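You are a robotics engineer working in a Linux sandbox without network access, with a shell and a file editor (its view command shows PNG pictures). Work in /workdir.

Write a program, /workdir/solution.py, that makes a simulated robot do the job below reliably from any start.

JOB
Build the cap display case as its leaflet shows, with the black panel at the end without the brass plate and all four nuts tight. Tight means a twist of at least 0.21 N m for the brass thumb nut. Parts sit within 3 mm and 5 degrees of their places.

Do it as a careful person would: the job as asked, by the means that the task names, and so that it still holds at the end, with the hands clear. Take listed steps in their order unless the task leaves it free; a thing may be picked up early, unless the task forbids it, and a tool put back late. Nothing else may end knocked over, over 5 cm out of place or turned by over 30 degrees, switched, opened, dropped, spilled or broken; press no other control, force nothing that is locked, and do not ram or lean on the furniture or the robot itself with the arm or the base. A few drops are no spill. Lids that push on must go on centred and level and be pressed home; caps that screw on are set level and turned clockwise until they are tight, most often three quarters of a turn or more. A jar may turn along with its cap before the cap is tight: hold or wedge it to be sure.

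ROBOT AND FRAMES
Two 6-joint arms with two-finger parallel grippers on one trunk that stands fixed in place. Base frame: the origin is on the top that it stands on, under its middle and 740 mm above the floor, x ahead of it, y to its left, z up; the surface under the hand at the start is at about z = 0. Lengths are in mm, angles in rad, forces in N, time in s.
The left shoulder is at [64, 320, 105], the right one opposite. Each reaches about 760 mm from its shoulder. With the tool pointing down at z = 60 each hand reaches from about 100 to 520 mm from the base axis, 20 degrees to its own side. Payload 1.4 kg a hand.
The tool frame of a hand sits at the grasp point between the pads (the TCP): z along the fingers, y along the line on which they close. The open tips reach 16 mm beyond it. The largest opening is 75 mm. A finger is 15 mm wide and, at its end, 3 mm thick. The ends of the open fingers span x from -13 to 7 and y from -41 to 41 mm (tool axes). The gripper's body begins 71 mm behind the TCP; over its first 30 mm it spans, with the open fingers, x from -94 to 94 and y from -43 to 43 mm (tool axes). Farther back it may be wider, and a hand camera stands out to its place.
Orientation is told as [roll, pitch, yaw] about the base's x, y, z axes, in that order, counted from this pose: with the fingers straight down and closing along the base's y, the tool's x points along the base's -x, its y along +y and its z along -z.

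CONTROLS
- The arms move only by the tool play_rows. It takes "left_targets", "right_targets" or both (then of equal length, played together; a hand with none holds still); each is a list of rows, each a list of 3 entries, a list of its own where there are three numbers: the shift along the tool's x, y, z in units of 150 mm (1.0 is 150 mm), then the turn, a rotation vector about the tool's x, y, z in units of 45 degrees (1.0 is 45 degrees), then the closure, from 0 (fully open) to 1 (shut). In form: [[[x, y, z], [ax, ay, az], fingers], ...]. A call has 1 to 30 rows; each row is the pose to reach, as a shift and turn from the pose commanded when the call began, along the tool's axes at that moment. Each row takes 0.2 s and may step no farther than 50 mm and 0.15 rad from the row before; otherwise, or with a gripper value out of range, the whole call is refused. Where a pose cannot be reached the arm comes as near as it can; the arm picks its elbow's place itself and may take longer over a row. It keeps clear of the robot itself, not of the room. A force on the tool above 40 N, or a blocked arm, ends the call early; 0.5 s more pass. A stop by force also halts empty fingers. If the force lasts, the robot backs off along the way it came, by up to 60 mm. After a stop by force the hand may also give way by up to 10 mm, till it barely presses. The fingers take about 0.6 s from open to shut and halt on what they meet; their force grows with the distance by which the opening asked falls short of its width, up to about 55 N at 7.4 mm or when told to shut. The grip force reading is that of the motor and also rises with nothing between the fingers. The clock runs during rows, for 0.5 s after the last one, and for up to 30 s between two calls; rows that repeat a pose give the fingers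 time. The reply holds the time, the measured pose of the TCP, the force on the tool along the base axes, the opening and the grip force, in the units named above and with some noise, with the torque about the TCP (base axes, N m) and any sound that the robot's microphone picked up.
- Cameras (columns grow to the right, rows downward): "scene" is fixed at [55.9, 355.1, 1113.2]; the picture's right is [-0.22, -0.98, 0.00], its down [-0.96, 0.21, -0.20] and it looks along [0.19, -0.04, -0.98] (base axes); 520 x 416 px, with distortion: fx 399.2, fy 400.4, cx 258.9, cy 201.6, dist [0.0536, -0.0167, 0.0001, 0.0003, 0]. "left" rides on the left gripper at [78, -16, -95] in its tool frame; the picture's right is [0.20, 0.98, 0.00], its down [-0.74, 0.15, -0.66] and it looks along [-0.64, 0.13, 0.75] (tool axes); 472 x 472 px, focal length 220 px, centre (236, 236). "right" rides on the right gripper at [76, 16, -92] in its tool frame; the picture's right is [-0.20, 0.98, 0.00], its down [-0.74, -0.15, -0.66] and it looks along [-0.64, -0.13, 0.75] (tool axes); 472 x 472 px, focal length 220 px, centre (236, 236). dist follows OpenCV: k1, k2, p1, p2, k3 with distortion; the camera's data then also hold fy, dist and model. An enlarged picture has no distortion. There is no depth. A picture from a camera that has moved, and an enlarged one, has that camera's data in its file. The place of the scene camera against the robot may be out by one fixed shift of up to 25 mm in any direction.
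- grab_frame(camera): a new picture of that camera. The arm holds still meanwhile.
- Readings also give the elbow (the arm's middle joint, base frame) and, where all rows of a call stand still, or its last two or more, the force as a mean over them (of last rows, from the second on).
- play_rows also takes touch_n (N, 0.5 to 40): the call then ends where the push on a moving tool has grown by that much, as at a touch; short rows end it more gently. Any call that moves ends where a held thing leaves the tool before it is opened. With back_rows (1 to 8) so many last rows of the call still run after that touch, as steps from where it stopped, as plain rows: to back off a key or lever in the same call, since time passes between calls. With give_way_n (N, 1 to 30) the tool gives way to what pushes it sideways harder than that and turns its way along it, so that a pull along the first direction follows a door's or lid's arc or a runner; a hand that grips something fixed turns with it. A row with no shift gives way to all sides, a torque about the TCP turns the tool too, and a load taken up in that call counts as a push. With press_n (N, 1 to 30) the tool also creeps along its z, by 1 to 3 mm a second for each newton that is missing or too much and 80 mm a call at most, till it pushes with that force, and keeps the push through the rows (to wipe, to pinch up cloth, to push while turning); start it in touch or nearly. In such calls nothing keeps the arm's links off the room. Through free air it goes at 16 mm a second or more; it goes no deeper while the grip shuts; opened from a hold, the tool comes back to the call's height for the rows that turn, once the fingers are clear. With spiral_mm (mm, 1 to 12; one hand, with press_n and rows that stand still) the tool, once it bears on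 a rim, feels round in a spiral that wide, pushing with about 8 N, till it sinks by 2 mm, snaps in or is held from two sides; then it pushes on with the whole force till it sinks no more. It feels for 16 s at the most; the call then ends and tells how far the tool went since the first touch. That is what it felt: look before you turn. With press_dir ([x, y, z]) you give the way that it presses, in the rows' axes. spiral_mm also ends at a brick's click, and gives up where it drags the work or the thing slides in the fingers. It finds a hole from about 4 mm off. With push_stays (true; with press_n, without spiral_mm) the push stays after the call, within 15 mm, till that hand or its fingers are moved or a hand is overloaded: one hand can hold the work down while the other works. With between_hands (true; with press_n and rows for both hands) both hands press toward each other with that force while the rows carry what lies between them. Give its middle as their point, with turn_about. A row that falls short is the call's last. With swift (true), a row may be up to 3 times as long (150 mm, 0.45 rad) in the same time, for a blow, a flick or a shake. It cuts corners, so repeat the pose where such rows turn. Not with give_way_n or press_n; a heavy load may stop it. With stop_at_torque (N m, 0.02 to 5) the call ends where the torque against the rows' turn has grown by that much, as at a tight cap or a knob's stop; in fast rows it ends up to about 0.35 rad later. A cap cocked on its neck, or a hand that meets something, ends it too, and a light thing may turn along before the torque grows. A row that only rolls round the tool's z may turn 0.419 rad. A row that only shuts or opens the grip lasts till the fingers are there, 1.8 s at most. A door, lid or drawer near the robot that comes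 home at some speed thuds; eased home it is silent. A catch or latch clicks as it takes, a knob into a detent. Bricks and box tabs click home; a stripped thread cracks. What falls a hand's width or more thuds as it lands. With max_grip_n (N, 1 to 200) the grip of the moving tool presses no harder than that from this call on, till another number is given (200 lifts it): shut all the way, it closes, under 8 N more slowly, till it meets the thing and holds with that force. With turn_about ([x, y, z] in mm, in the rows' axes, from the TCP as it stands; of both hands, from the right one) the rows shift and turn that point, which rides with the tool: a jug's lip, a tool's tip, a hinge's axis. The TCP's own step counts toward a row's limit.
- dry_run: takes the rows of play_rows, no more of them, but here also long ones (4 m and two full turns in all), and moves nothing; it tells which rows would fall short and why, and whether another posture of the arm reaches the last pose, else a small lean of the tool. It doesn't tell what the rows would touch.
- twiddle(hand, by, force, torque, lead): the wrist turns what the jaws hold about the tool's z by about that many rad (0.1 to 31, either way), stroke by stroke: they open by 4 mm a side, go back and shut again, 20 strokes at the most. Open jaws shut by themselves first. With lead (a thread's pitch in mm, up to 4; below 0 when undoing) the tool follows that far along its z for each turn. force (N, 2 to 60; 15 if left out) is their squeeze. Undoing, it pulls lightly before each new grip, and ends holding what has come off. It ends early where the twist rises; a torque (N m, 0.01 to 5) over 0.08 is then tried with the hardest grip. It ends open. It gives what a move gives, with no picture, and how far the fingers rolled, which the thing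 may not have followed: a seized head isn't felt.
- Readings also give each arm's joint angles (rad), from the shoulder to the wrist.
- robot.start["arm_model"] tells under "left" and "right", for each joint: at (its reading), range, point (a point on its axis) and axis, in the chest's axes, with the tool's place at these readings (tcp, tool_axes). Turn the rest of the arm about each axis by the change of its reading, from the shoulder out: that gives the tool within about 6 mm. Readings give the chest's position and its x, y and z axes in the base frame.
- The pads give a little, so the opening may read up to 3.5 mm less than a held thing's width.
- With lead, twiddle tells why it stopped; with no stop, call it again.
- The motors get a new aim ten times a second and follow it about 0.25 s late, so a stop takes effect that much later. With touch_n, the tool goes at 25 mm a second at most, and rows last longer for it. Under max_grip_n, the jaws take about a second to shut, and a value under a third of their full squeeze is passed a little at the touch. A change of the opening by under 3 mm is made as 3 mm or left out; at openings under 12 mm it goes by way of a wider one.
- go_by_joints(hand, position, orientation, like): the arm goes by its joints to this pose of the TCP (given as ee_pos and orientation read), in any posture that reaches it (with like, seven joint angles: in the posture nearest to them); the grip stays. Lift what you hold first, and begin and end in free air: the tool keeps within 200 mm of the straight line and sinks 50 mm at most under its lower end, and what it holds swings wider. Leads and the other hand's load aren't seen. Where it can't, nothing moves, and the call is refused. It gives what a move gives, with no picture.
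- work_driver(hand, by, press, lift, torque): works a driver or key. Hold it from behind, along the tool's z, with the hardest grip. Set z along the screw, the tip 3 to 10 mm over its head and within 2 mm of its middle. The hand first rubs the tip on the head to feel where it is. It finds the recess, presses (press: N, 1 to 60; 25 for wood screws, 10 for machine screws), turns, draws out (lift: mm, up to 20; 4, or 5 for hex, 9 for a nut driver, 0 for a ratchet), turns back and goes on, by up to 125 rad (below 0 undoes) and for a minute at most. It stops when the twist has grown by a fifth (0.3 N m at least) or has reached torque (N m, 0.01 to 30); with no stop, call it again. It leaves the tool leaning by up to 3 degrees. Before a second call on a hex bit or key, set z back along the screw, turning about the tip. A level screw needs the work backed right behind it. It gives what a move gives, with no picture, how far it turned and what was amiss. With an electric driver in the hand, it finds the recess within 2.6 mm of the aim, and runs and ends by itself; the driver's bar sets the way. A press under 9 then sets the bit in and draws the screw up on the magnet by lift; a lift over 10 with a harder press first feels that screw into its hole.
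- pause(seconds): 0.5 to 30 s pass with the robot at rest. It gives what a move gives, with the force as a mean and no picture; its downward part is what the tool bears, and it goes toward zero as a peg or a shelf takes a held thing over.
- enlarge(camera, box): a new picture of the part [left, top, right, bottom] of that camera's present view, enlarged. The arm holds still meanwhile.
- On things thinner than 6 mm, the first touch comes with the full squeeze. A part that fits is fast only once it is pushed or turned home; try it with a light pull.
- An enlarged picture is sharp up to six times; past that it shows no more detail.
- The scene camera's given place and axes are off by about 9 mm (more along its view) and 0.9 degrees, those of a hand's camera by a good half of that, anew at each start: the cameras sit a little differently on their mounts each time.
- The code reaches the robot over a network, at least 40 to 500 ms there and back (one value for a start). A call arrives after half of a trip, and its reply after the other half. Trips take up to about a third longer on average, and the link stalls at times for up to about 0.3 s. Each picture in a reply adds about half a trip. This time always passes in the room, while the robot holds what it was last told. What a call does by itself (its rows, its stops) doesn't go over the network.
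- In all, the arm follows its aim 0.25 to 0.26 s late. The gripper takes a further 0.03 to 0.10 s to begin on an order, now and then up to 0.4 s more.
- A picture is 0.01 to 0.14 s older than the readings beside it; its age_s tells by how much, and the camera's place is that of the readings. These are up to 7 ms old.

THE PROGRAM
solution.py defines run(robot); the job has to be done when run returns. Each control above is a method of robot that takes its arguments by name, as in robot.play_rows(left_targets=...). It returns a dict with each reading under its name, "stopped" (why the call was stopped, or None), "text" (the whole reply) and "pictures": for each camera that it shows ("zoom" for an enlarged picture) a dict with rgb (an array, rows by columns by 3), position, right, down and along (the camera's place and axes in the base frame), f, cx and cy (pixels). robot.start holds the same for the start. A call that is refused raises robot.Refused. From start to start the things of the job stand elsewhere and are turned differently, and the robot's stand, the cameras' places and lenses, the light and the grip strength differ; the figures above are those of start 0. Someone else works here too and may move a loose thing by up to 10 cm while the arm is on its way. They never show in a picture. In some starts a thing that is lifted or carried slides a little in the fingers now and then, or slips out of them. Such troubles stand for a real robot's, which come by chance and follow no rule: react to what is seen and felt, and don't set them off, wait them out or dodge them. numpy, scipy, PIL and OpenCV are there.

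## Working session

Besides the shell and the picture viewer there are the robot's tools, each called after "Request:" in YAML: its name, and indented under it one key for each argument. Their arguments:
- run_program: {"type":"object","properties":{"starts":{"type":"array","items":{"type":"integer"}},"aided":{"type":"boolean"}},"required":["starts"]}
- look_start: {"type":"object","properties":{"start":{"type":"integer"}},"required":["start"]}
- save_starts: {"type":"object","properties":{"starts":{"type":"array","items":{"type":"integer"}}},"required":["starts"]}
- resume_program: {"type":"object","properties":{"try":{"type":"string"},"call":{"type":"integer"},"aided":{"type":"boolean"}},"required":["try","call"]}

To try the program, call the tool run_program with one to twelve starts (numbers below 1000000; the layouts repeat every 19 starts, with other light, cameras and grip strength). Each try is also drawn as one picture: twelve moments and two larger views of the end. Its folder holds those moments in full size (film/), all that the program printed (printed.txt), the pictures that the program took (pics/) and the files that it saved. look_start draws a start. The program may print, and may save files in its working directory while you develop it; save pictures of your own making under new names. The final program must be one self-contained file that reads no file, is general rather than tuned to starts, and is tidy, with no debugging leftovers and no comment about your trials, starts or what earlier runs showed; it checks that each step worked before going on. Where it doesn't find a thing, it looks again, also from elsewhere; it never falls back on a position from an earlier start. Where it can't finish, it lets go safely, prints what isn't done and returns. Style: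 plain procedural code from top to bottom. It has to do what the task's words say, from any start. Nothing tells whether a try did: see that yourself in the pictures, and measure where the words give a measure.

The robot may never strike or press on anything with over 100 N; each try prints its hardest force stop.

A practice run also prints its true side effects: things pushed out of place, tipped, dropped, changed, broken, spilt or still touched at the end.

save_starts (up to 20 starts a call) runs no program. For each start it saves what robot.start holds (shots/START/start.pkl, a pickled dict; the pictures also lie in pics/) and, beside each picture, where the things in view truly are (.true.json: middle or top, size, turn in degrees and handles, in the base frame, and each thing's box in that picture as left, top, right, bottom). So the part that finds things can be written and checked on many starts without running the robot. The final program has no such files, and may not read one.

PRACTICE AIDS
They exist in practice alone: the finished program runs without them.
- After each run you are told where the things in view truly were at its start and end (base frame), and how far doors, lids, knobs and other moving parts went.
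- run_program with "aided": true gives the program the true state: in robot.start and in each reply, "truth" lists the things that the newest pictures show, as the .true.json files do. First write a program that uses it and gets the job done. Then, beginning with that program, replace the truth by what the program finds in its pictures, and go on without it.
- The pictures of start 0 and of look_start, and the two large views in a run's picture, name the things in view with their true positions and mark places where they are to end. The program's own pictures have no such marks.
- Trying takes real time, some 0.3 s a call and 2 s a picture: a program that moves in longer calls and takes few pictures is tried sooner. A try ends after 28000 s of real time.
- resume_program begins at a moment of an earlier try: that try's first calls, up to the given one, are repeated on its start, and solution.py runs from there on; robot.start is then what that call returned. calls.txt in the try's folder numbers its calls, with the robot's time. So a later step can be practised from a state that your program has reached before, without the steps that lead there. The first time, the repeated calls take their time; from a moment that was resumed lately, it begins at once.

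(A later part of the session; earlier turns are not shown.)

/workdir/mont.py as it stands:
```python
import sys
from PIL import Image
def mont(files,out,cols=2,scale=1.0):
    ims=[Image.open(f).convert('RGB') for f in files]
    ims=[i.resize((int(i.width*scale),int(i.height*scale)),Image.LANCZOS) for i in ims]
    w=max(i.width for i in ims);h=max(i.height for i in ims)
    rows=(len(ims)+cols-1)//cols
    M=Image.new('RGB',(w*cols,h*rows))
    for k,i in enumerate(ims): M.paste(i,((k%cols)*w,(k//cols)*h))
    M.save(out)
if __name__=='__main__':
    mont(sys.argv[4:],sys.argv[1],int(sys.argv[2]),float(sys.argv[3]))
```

View /workdir/tmp/a.png

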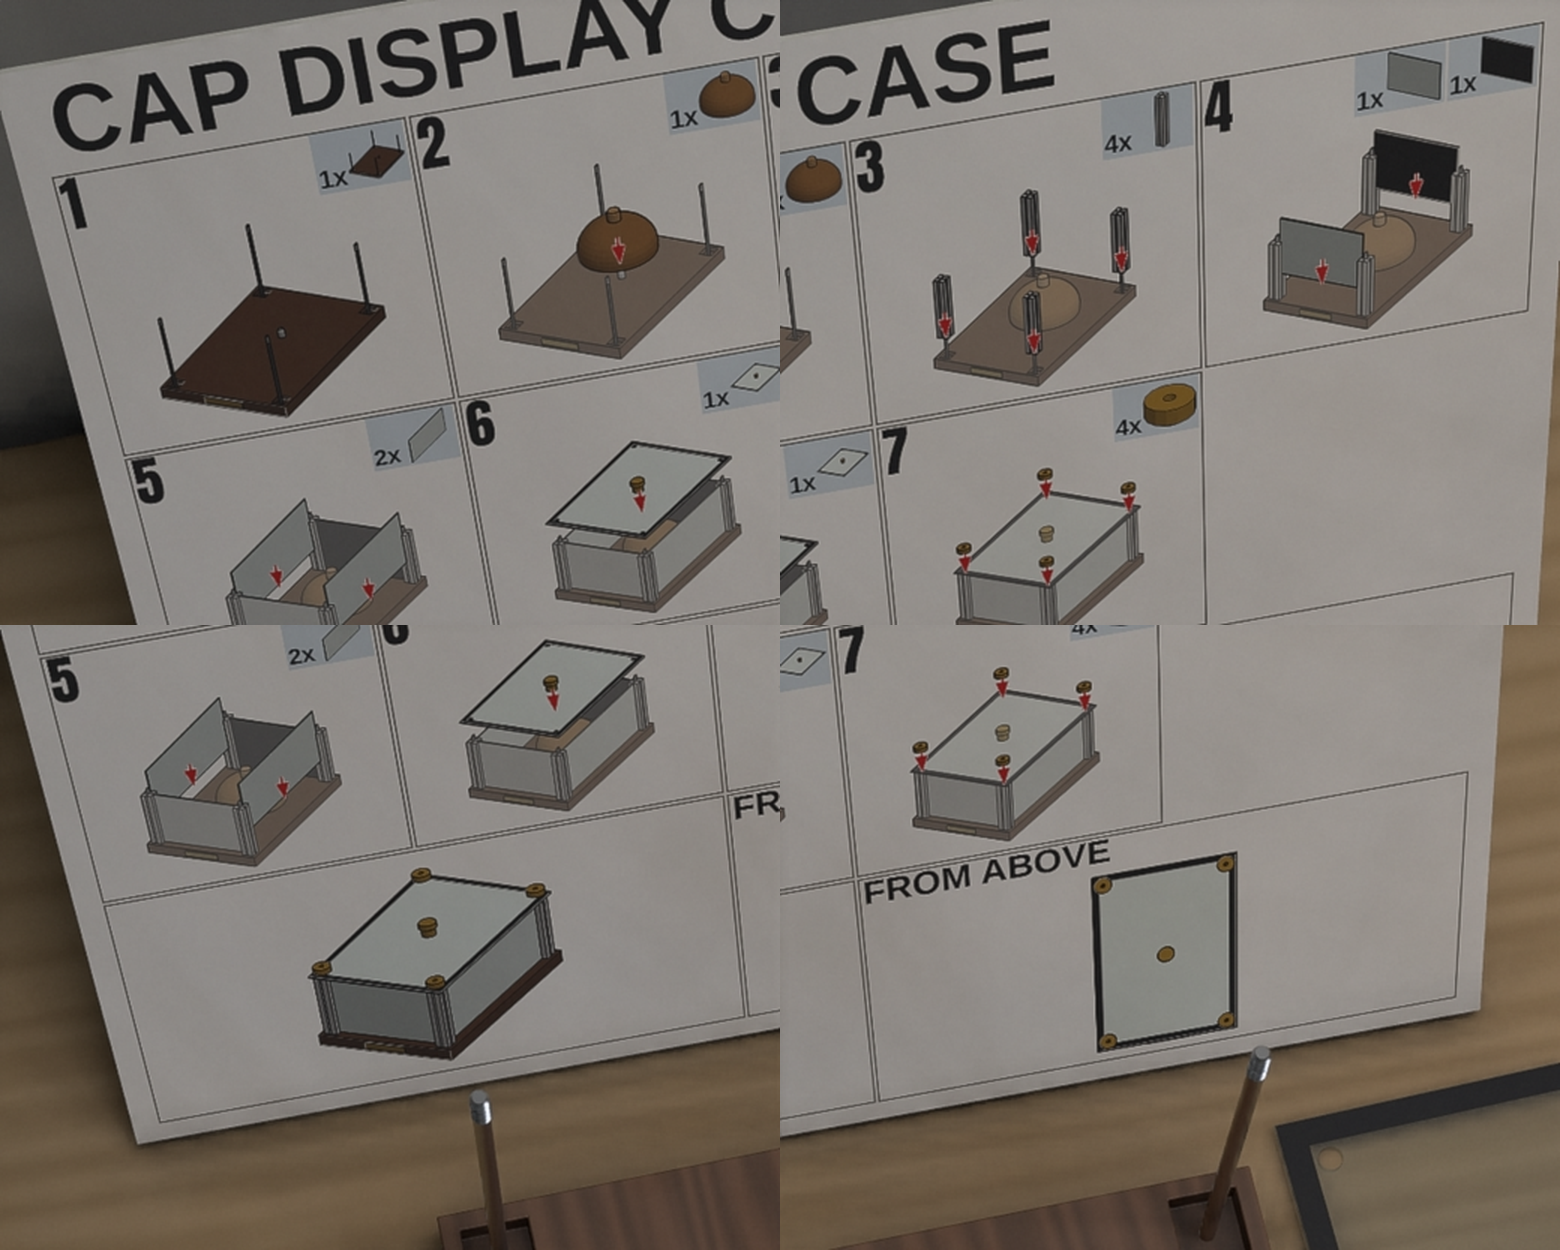

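View /workdir/tmp/b.png

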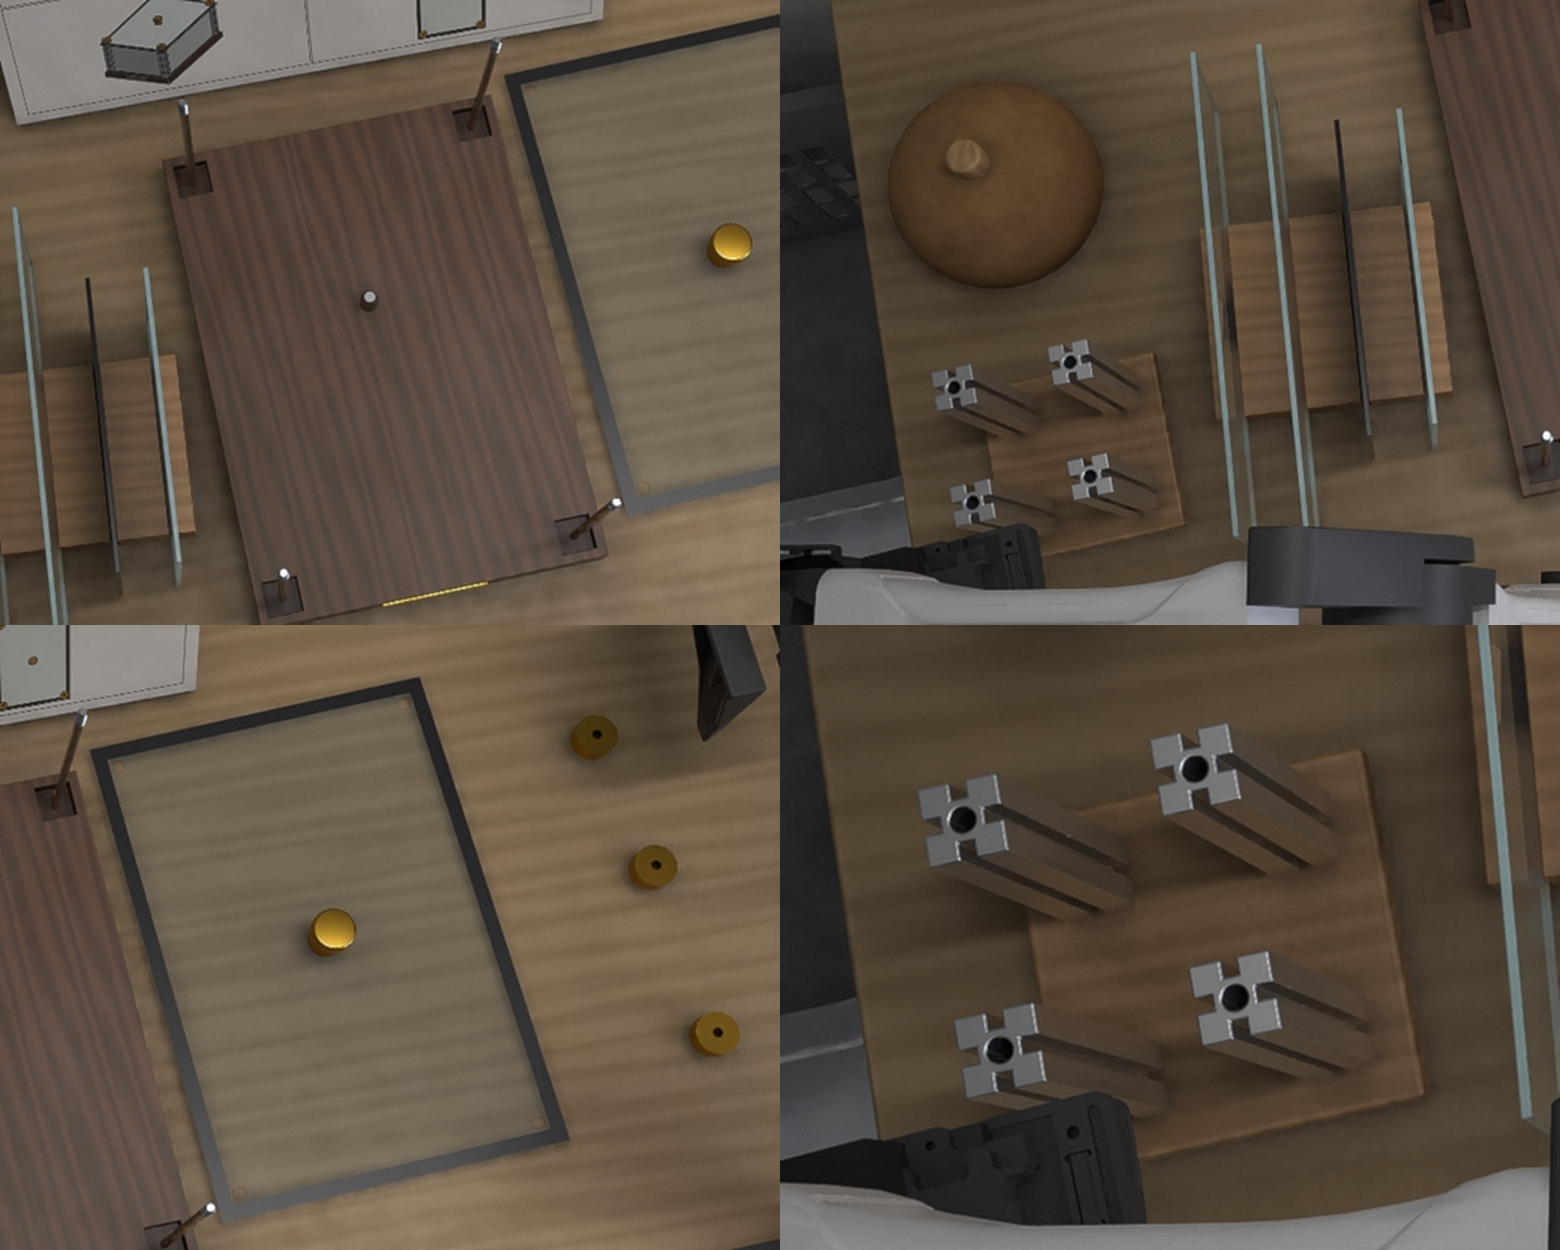

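View /workdir/runs/002_start0/film.png

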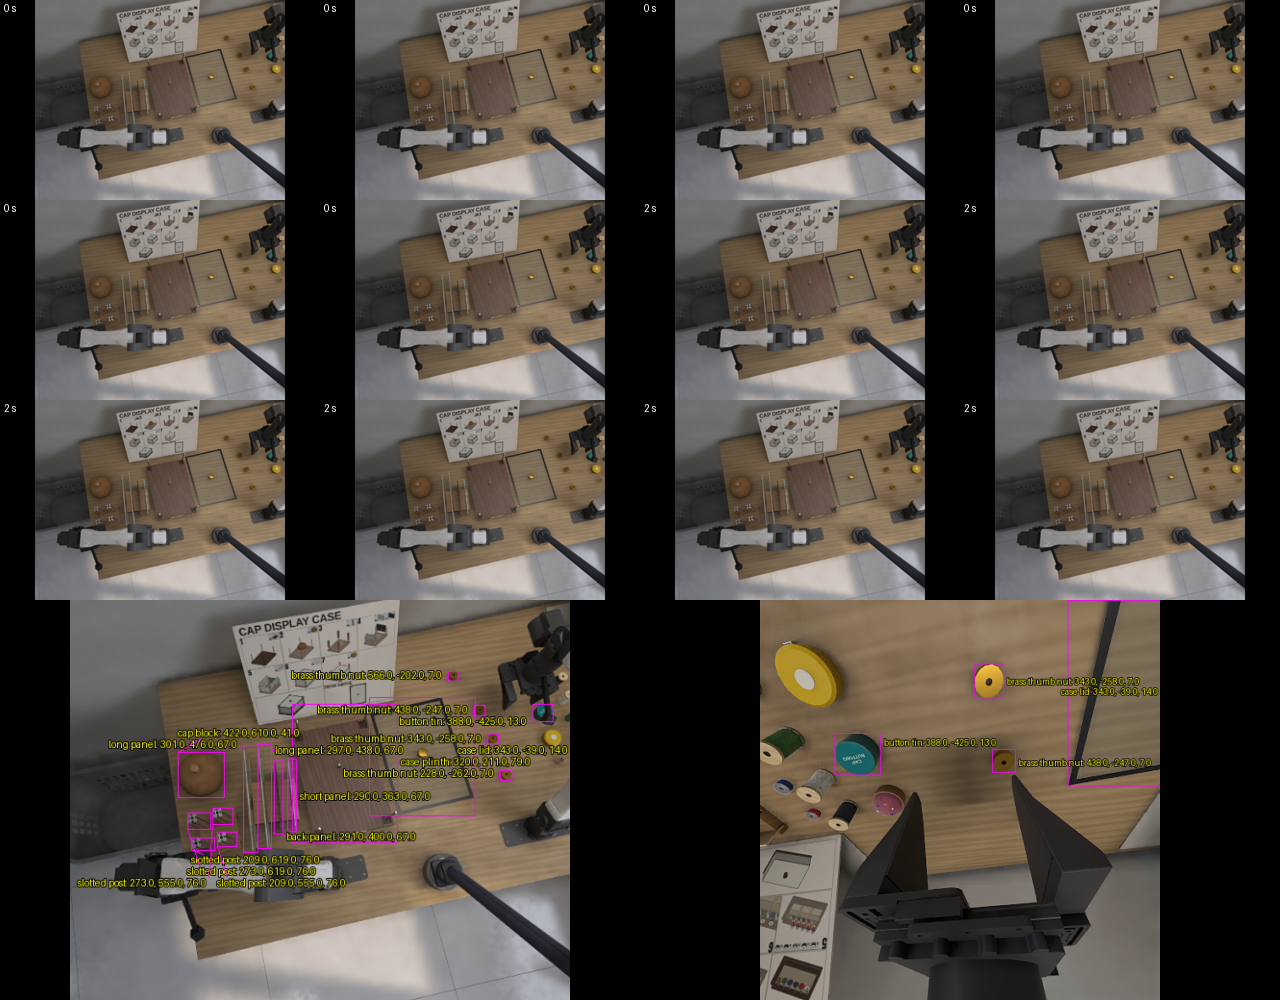

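```bash
cd /workdir; python3 - <<'E'
import json,glob,pickle
from mont import mont
S=[s for s in range(19) if s not in(13,15)]
for s in S:
    t=json.load(open(f'shots/{s}/pics/000_scene.true.json'))['things']
    st=pickle.load(open(f'shots/{s}/start.pkl','rb'))
    print(s,st['pictures']['scene']['position'],st['pictures']['scene']['along'],st['pictures']['scene']['f'],st['left_ee_pos'],st['right_ee_pos'], st['chest position'])
    for x in t:
        if 'post' in x['name'] or 'nut' in x['name']: print('   ',x['name'][-4:],[int(v) for v in x['centre']],int(x['yaw']),end='')
        else: print('\n   ',x['name'],x['centre'],x['size'],x['yaw'],x['tilt'],end='')
    print()
mont([f'shots/{s}/pics/000_scene.png' for s in S[:9]],'tmp/a.png',3,1.2)
mont([f'shots/{s}/pics/000_scene.png' for s in S[9:]],'tmp/b.png',3,1.2)
E
```

```text
0 [  55.9  355.1 1113.2] [ 0.193  -0.043  -0.9803] 399.2 [86.5, 640.0, 129.2] [392.5, -295.9, 127.0] [-0.1, 0.1, 104.9]

    case plinth [320.0, 211.0, 79.0] [232.0, 329.0, 158.0] -90.0 0    post [209, 619, 76] -90    post [273, 619, 76] -90    post [209, 555, 76] -90    post [273, 555, 76] -90
    short panel [290.0, 363.0, 67.0] [182.0, 3.0, 119.0] -5.0 3
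    back panel [291.0, 400.0, 67.0] [182.0, 3.0, 119.0] -6.0 4
    long panel [297.0, 438.0, 67.0] [278.0, 3.0, 119.0] -5.0 3
    long panel [301.0, 476.0, 67.0] [278.0, 3.0, 119.0] -5.0 3
    cap block [422.0, 610.0, 41.0] [132.0, 132.0, 82.0] -149.0 0
    case lid [343.0, -39.0, 14.0] [228.0, 324.0, 28.0] -89.0 0     nut [228, -262, 7] 114     nut [343, -258, 7] 48     nut [566, -202, 7] -19     nut [438, -247, 7] -150
    button tin [388.0, -425.0, 13.0] [46.0, 46.0, 25.0] -90.0 0
1 [ -68.9  102.  1493.3] [ 0.2512  0.0837 -0.9643] 561.3 [90.2, 644.6, 125.3] [396.6, -295.7, 124.2] [-0.2, -0.0, 105.1]

    case plinth [328.0, 215.0, 79.0] [232.0, 329.0, 158.0] -89.0 0    post [221, 636, 76] -111    post [281, 613, 76] -111    post [198, 576, 76] -111    post [258, 553, 76] -111
    short panel [339.0, 369.0, 68.0] [182.0, 3.0, 119.0] -5.0 1
    back panel [341.0, 406.0, 68.0] [182.0, 3.0, 119.0] -5.0 2
    long panel [344.0, 444.0, 68.0] [278.0, 3.0, 119.0] -5.0 2
    long panel [348.0, 481.0, 67.0] [278.0, 3.0, 119.0] -5.0 3
    cap block [436.0, 589.0, 41.0] [132.0, 132.0, 82.0] -87.0 0
    case lid [340.0, -69.0, 14.0] [228.0, 324.0, 28.0] -87.0 0     nut [125, -197, 7] -10     nut [178, -245, 7] 161     nut [446, -306, 7] 87     nut [497, -305, 7] 12
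    button tin [388.0, -425.0, 13.0] [46.0, 46.0, 25.0] -90.0 0
2 [-133.9  263.1 1463.8] [ 0.2488 -0.0266 -0.9682] 563.2 [188.9, 627.6, 123.9] [397.3, -295.9, 124.4] [-0.0, 0.2, 105.0]

    case plinth [336.0, 219.0, 79.0] [232.0, 329.0, 158.0] -92.0 0    post [102, 525, 76] -61    post [158, 555, 76] -61    post [133, 469, 76] -61    post [189, 499, 76] -61
    short panel [424.0, 385.0, 67.0] [182.0, 3.0, 119.0] -2.0 4
    back panel [423.0, 417.0, 68.0] [182.0, 3.0, 119.0] -2.0 2
    long panel [425.0, 455.0, 68.0] [278.0, 3.0, 119.0] -2.0 2
    long panel [426.0, 493.0, 68.0] [278.0, 3.0, 119.0] -2.0 2
    cap block [491.0, 610.0, 41.0] [132.0, 132.0, 82.0] -180.0 0
    case lid [280.0, -79.0, 14.0] [228.0, 324.0, 28.0] 84.0 0     nut [201, -282, 7] 46     nut [321, -269, 7] 44     nut [384, -329, 7] -127     nut [491, -252, 7] 0    lder [145, 512, 14] -61
3 [-121.3  422.4 1471.6] [ 0.2314 -0.1146 -0.9661] 514.9 [72.4, 657.2, 109.7] [398.2, -295.6, 124.1] [0.0, -0.0, 105.0]

    case plinth [332.0, 221.0, 79.0] [232.0, 329.0, 158.0] -88.0 0    post [143, 631, 76] -104    post [205, 615, 76] -104    post [128, 569, 76] -104    post [190, 553, 76] -104
    short panel [350.0, 376.0, 68.0] [182.0, 3.0, 119.0] 3.0 2
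    back panel [348.0, 414.0, 68.0] [182.0, 3.0, 119.0] 3.0 2
    long panel [346.0, 452.0, 68.0] [278.0, 3.0, 119.0] 3.0 2
    long panel [344.0, 490.0, 68.0] [278.0, 3.0, 119.0] 3.0 2
    cap block [369.0, 616.0, 41.0] [132.0, 132.0, 82.0] -65.0 0
    case lid [336.0, -40.0, 14.0] [228.0, 324.0, 28.0] -89.0 0     nut [266, -344, 7] -29     nut [247, -203, 7] 135     nut [315, -238, 7] 91     nut [564, -258, 7] -128    lder [166, 592, 14] -104
4 [  61.3  206.  1136.1] [ 0.2811  0.0698 -0.9571] 374.4 [70.1, 571.2, 119.3] [395.9, -296.1, 125.3] [-0.1, -0.2, 105.0]

    case plinth [313.0, 264.0, 79.0] [232.0, 329.0, 158.0] -92.0 0    post [176, 698, 76] -88    post [240, 701, 76] -88    post [178, 634, 76] -88    post [242, 637, 76] -88
    short panel [404.0, 432.0, 68.0] [182.0, 3.0, 119.0] -3.0 2
    back panel [407.0, 470.0, 68.0] [182.0, 3.0, 119.0] -3.0 2
    long panel [409.0, 508.0, 68.0] [278.0, 3.0, 119.0] -3.0 2
    long panel [411.0, 545.0, 68.0] [278.0, 3.0, 119.0] -3.0 2
    cap block [584.0, 654.0, 41.0] [132.0, 132.0, 82.0] 173.0 0
    case lid [316.0, -4.0, 14.0] [228.0, 324.0, 28.0] -95.0 0     nut [261, -182, 7] 7     nut [413, -275, 7] 17     nut [354, -166, 7] -147     nut [506, -193, 7] 23
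    button tin [388.0, -375.0, 13.0] [46.0, 46.0, 25.0] -90.0 0
5 [  -4.2  322.3 1089.7] [ 0.2011 -0.0093 -0.9795] 359.8 [88.8, 641.3, 122.7] [396.4, -296.0, 124.5] [0.0, -0.0, 104.9]

    case plinth [306.0, 211.0, 79.0] [232.0, 329.0, 158.0] -93.0 0    post [208, 630, 76] -102    post [270, 617, 76] -102    post [195, 567, 76] -102    post [257, 554, 76] -102
    short panel [347.0, 379.0, 67.0] [182.0, 3.0, 119.0] 3.0 4
    back panel [345.0, 411.0, 67.0] [182.0, 3.0, 119.0] 3.0 3
    long panel [343.0, 448.0, 67.0] [278.0, 3.0, 119.0] 3.0 3
    long panel [341.0, 486.0, 67.0] [278.0, 3.0, 119.0] 3.0 3
    cap block [596.0, 588.0, 41.0] [132.0, 132.0, 82.0] -102.0 0
    case lid [352.0, -44.0, 14.0] [228.0, 324.0, 28.0] -90.0 0     nut [319, -300, 7] 172     nut [302, -245, 7] 147     nut [451, -296, 7] -11     nut [502, -217, 7] 62
    button tin [388.0, -425.0, 13.0] [46.0, 46.0, 25.0] -90.0 0
6 [  -2.1  262.2 1124.8] [ 0.2056 -0.0275 -0.9782] 429.4 [86.2, 640.8, 121.2] [397.4, -295.5, 124.3] [0.1, 0.2, 105.0]

    case plinth [344.0, 209.0, 79.0] [232.0, 329.0, 158.0] -90.0 0    post [222, 646, 76] -118    post [279, 616, 76] -118    post [192, 589, 76] -118    post [249, 560, 76] -118
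    short panel [299.0, 372.0, 68.0] [182.0, 3.0, 119.0] -10.0 2
    back panel [305.0, 409.0, 68.0] [182.0, 3.0, 119.0] -10.0 2
    long panel [312.0, 447.0, 68.0] [278.0, 3.0, 119.0] -10.0 2
    long panel [319.0, 484.0, 68.0] [278.0, 3.0, 119.0] -10.0 2
    cap block [582.0, 513.0, 41.0] [132.0, 132.0, 82.0] 123.0 0
    case lid [333.0, -84.0, 14.0] [228.0, 324.0, 28.0] -100.0 0     nut [262, -259, 7] -144     nut [359, -260, 7] -90     nut [370, -329, 7] 161     nut [437, -272, 7] 115
    button tin [388.0, -425.0, 13.0] [46.0, 46.0, 25.0] -90.0 0
7 [  84.7  285.5 1096.9] [ 0.1472  0.0122 -0.989 ] 347.4 [86.1, 639.5, 122.7] [397.8, -295.6, 124.5] [0.1, 0.1, 105.0]

    case plinth [333.0, 198.0, 79.0] [232.0, 329.0, 158.0] -91.0 0    post [217, 629, 76] -71    post [277, 650, 76] -71    post [237, 569, 76] -71    post [298, 590, 76] -71
    short panel [285.0, 362.0, 68.0] [182.0, 3.0, 119.0] 9.0 2
    back panel [279.0, 399.0, 68.0] [182.0, 3.0, 119.0] 9.0 2
    long panel [274.0, 437.0, 68.0] [278.0, 3.0, 119.0] 9.0 2
    long panel [268.0, 474.0, 68.0] [278.0, 3.0, 119.0] 9.0 2
    cap block [551.0, 614.0, 41.0] [132.0, 132.0, 82.0] 73.0 0
    case lid [355.0, -55.0, 14.0] [228.0, 324.0, 28.0] -90.0 0     nut [127, -173, 7] -16     nut [243, -233, 7] 14     nut [341, -272, 7] 23     nut [501, -227, 7] 118
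    button tin [388.0, -425.0, 13.0] [46.0, 46.0, 25.0] -90.0 0
8 [  30.9   88.  1176.7] [ 0.2156  0.1992 -0.956 ] 402.7 [397.9, 295.6, 117.2] [397.4, -295.7, 124.2] [-0.0, -0.2, 105.0]

    case plinth [348.0, 262.0, 79.0] [232.0, 329.0, 158.0] -89.0 0    post [149, 686, 76] -90    post [213, 686, 76] -90    post [149, 622, 76] -90    post [213, 622, 76] -90
    short panel [267.0, 423.0, 68.0] [182.0, 3.0, 119.0] -1.0 2
    back panel [268.0, 461.0, 68.0] [182.0, 3.0, 119.0] -1.0 2
    long panel [269.0, 499.0, 68.0] [278.0, 3.0, 119.0] -1.0 2
    long panel [270.0, 537.0, 68.0] [278.0, 3.0, 119.0] -1.0 2
    cap block [381.0, 663.0, 41.0] [132.0, 132.0, 82.0] -32.0 0
    case lid [321.0, -7.0, 14.0] [228.0, 324.0, 28.0] -88.0 0     nut [247, -200, 7] -2     nut [445, -204, 7] -166     nut [354, -211, 7] 78     nut [462, -277, 7] 8
    button tin [388.0, -375.0, 13.0] [46.0, 46.0, 25.0] -90.0 0
9 [  57.8  160.3 1103.5] [ 0.3138  0.0791 -0.9462] 401.6 [189.1, 625.1, 124.5] [397.9, -295.8, 124.1] [0.1, 0.2, 105.0]

    case plinth [332.0, 215.0, 79.0] [232.0, 329.0, 158.0] -89.0 0    post [302, 639, 76] -102    post [364, 626, 76] -102    post [289, 576, 76] -102    post [351, 563, 76] -102
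    short panel [315.0, 374.0, 68.0] [182.0, 3.0, 119.0] 0.0 2
    back panel [315.0, 412.0, 68.0] [182.0, 3.0, 119.0] 0.0 2
    long panel [315.0, 450.0, 68.0] [278.0, 3.0, 119.0] 0.0 2
    long panel [315.0, 488.0, 68.0] [278.0, 3.0, 119.0] 0.0 2
    cap block [526.0, 604.0, 41.0] [132.0, 132.0, 82.0] 16.0 0
    case lid [341.0, -66.0, 14.0] [228.0, 324.0, 28.0] -90.0 0     nut [244, -225, 7] 1     nut [383, -239, 7] 63     nut [320, -326, 7] -29     nut [519, -227, 7] 102    lder [327, 601, 14] -102
10 [  95.9 -131.4 1071.3] [ 0.13    0.3535 -0.9264] 359.8 [86.7, 638.1, 123.8] [393.2, -295.4, 127.5] [-0.1, -0.1, 105.1]

    case plinth [340.0, 208.0, 79.0] [232.0, 329.0, 158.0] -89.0 0    post [181, 619, 76] -97    post [244, 611, 76] -97    post [173, 556, 76] -97    post [237, 548, 76] -97
    short panel [356.0, 379.0, 67.0] [182.0, 3.0, 119.0] 0.0 4
    back panel [355.0, 411.0, 68.0] [182.0, 3.0, 119.0] 0.0 2
    long panel [355.0, 449.0, 68.0] [278.0, 3.0, 119.0] 0.0 2
    long panel [355.0, 487.0, 68.0] [278.0, 3.0, 119.0] 0.0 2
    cap block [602.0, 535.0, 41.0] [132.0, 132.0, 82.0] -148.0 0
    case lid [342.0, -45.0, 14.0] [228.0, 324.0, 28.0] -88.0 0     nut [129, -101, 7] -132     nut [251, -211, 7] -138     nut [360, -229, 7] 163     nut [508, -211, 7] 86
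    button tin [388.0, -425.0, 13.0] [46.0, 46.0, 25.0] -90.0 0
11 [-106.7  753.   850.7] [ 0.4178 -0.4805 -0.7711] 521.8 [397.3, 295.7, 126.7] [396.4, -295.4, 125.9] [0.0, -0.1, 105.1]

    case plinth [339.0, 157.0, 79.0] [232.0, 329.0, 158.0] -92.0 0    post [186, 575, 76] -91    post [250, 575, 76] -91    post [185, 511, 76] -91    post [249, 511, 76] -91
    short panel [307.0, 316.0, 67.0] [182.0, 3.0, 119.0] 1.0 4
    back panel [306.0, 348.0, 68.0] [182.0, 3.0, 119.0] 1.0 2
    long panel [306.0, 386.0, 68.0] [278.0, 3.0, 119.0] 1.0 2
    long panel [305.0, 424.0, 68.0] [278.0, 3.0, 119.0] 1.0 2
    cap block [402.0, 558.0, 41.0] [132.0, 132.0, 82.0] 79.0 0
    case lid [303.0, -107.0, 14.0] [228.0, 324.0, 28.0] -93.0 0     nut [248, -322, 7] 23     nut [268, -267, 7] 108     nut [351, -283, 7] 93     nut [513, -262, 7] -65
    panel holder [306.0, 369.0, 14.0] [144.0, 120.0, 28.0] -89.0 0
12 [ -32.7  318.1 1079.6] [ 0.2052 -0.0219 -0.9785] 384.8 [84.3, 636.9, 121.4] [396.6, -295.7, 124.5] [0.1, 0.0, 105.3]

    case plinth [344.0, 214.0, 79.0] [232.0, 329.0, 158.0] -91.0 0    post [146, 609, 76] -85    post [210, 615, 76] -85    post [152, 545, 76] -85    post [216, 551, 76] -85
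    short panel [263.0, 373.0, 68.0] [182.0, 3.0, 119.0] 0.0 2
    back panel [263.0, 411.0, 68.0] [182.0, 3.0, 119.0] 0.0 2
    long panel [263.0, 449.0, 68.0] [278.0, 3.0, 119.0] 0.0 2
    long panel [264.0, 487.0, 68.0] [278.0, 3.0, 119.0] 0.0 2
    cap block [535.0, 551.0, 41.0] [132.0, 132.0, 82.0] 25.0 0
    case lid [307.0, -54.0, 14.0] [228.0, 324.0, 28.0] -85.0 0     nut [218, -300, 7] -153     nut [278, -297, 7] 139     nut [511, -137, 7] -4     nut [388, -235, 7] 134    lder [181, 580, 14] -85
14 [-301.2 -736.8 1029.8] [ 0.434   0.6113 -0.6618] 563.2 [191.3, 626.0, 127.1] [393.8, -295.8, 126.4] [-0.1, 0.1, 105.0]

    case plinth [324.0, 225.0, 79.0] [232.0, 329.0, 158.0] -91.0 0    post [264, 624, 76] -104    post [327, 609, 76] -104    post [249, 562, 76] -104    post [311, 547, 76] -104
    short panel [357.0, 379.0, 67.0] [182.0, 3.0, 119.0] 0.0 4
    back panel [355.0, 411.0, 68.0] [182.0, 3.0, 119.0] 0.0 2
    long panel [355.0, 449.0, 67.0] [278.0, 3.0, 119.0] 0.0 3
    long panel [355.0, 487.0, 67.0] [278.0, 3.0, 119.0] 0.0 2
    cap block [439.0, 587.0, 41.0] [132.0, 132.0, 82.0] 91.0 0
    case lid [338.0, -42.0, 14.0] [228.0, 324.0, 28.0] -95.0 0     nut [284, -330, 7] -23     nut [330, -252, 7] 173     nut [397, -229, 7] -159     nut [528, -324, 7] 150    lder [288, 586, 14] -104
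16 [  54.3   11.1 1121.2] [ 0.2764  0.2325 -0.9325] 410.6 [186.7, 623.8, 117.2] [398.2, -296.1, 123.8] [0.1, 0.0, 105.0]

    case plinth [323.0, 199.0, 79.0] [232.0, 329.0, 158.0] -91.0 0    post [239, 603, 76] -93    post [302, 600, 76] -93    post [235, 539, 76] -93    post [299, 536, 76] -93
    short panel [263.0, 358.0, 68.0] [182.0, 3.0, 119.0] 7.0 2
    back panel [258.0, 396.0, 67.0] [182.0, 3.0, 119.0] 7.0 3
    long panel [253.0, 440.0, 67.0] [278.0, 3.0, 119.0] 7.0 4
    long panel [249.0, 471.0, 68.0] [278.0, 3.0, 119.0] 7.0 2
    cap block [451.0, 587.0, 41.0] [132.0, 132.0, 82.0] 2.0 0
    case lid [355.0, -55.0, 14.0] [228.0, 324.0, 28.0] -90.0 0     nut [345, -209, 7] 128     nut [428, -348, 7] -103     nut [570, -93, 7] 77     nut [416, -284, 7] -95    lder [269, 570, 14] -93
17 [ -82.8  350.2 1502.3] [ 0.195  -0.0061 -0.9808] 482.2 [190.6, 626.2, 125.4] [397.8, -295.5, 124.4] [0.1, -0.3, 105.1]

    case plinth [323.0, 311.0, 79.0] [232.0, 329.0, 158.0] -92.0 0    post [95, 590, 76] -84    post [159, 597, 76] -84    post [102, 527, 76] -84    post [166, 534, 76] -84
    short panel [379.0, 479.0, 68.0] [182.0, 3.0, 119.0] 3.0 2
    back panel [377.0, 517.0, 68.0] [182.0, 3.0, 119.0] 3.0 2
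    long panel [375.0, 555.0, 68.0] [278.0, 3.0, 119.0] 3.0 2
    long panel [373.0, 593.0, 68.0] [278.0, 3.0, 119.0] 3.0 2
    cap block [507.0, 716.0, 41.0] [132.0, 132.0, 82.0] 77.0 0
    case lid [355.0, 45.0, 14.0] [228.0, 324.0, 28.0] -90.0 0     nut [122, -93, 7] 86     nut [322, -164, 7] 165     nut [297, -219, 7] -137     nut [380, -187, 7] 31
    button tin [388.0, -325.0, 13.0] [46.0, 46.0, 25.0] -90.0 0
18 [-216.3  336.5 1436.7] [ 0.2933 -0.056  -0.9544] 563.2 [72.1, 658.7, 116.2] [396.8, -296.0, 124.7] [-0.1, -0.1, 105.0]

    case plinth [326.0, 264.0, 79.0] [232.0, 329.0, 158.0] -88.0 0    post [156, 693, 76] -112    post [215, 669, 76] -112    post [132, 633, 76] -109    post [192, 610, 76] -112
    short panel [343.0, 418.0, 68.0] [182.0, 3.0, 119.0] -1.0 2
    back panel [343.0, 456.0, 68.0] [182.0, 3.0, 119.0] -1.0 2
    long panel [344.0, 494.0, 68.0] [278.0, 3.0, 119.0] -1.0 2
    long panel [344.0, 532.0, 68.0] [278.0, 3.0, 119.0] -1.0 2
    cap block [601.0, 604.0, 41.0] [132.0, 132.0, 82.0] 22.0 0
    case lid [308.0, -4.0, 14.0] [228.0, 324.0, 28.0] -91.0 0     nut [360, -249, 7] 117     nut [275, -202, 7] 5     nut [374, -305, 7] -91     nut [386, -181, 7] -45
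    button tin [388.0, -375.0, 13.0] [46.0, 46.0, 25.0] -90.0 0
```

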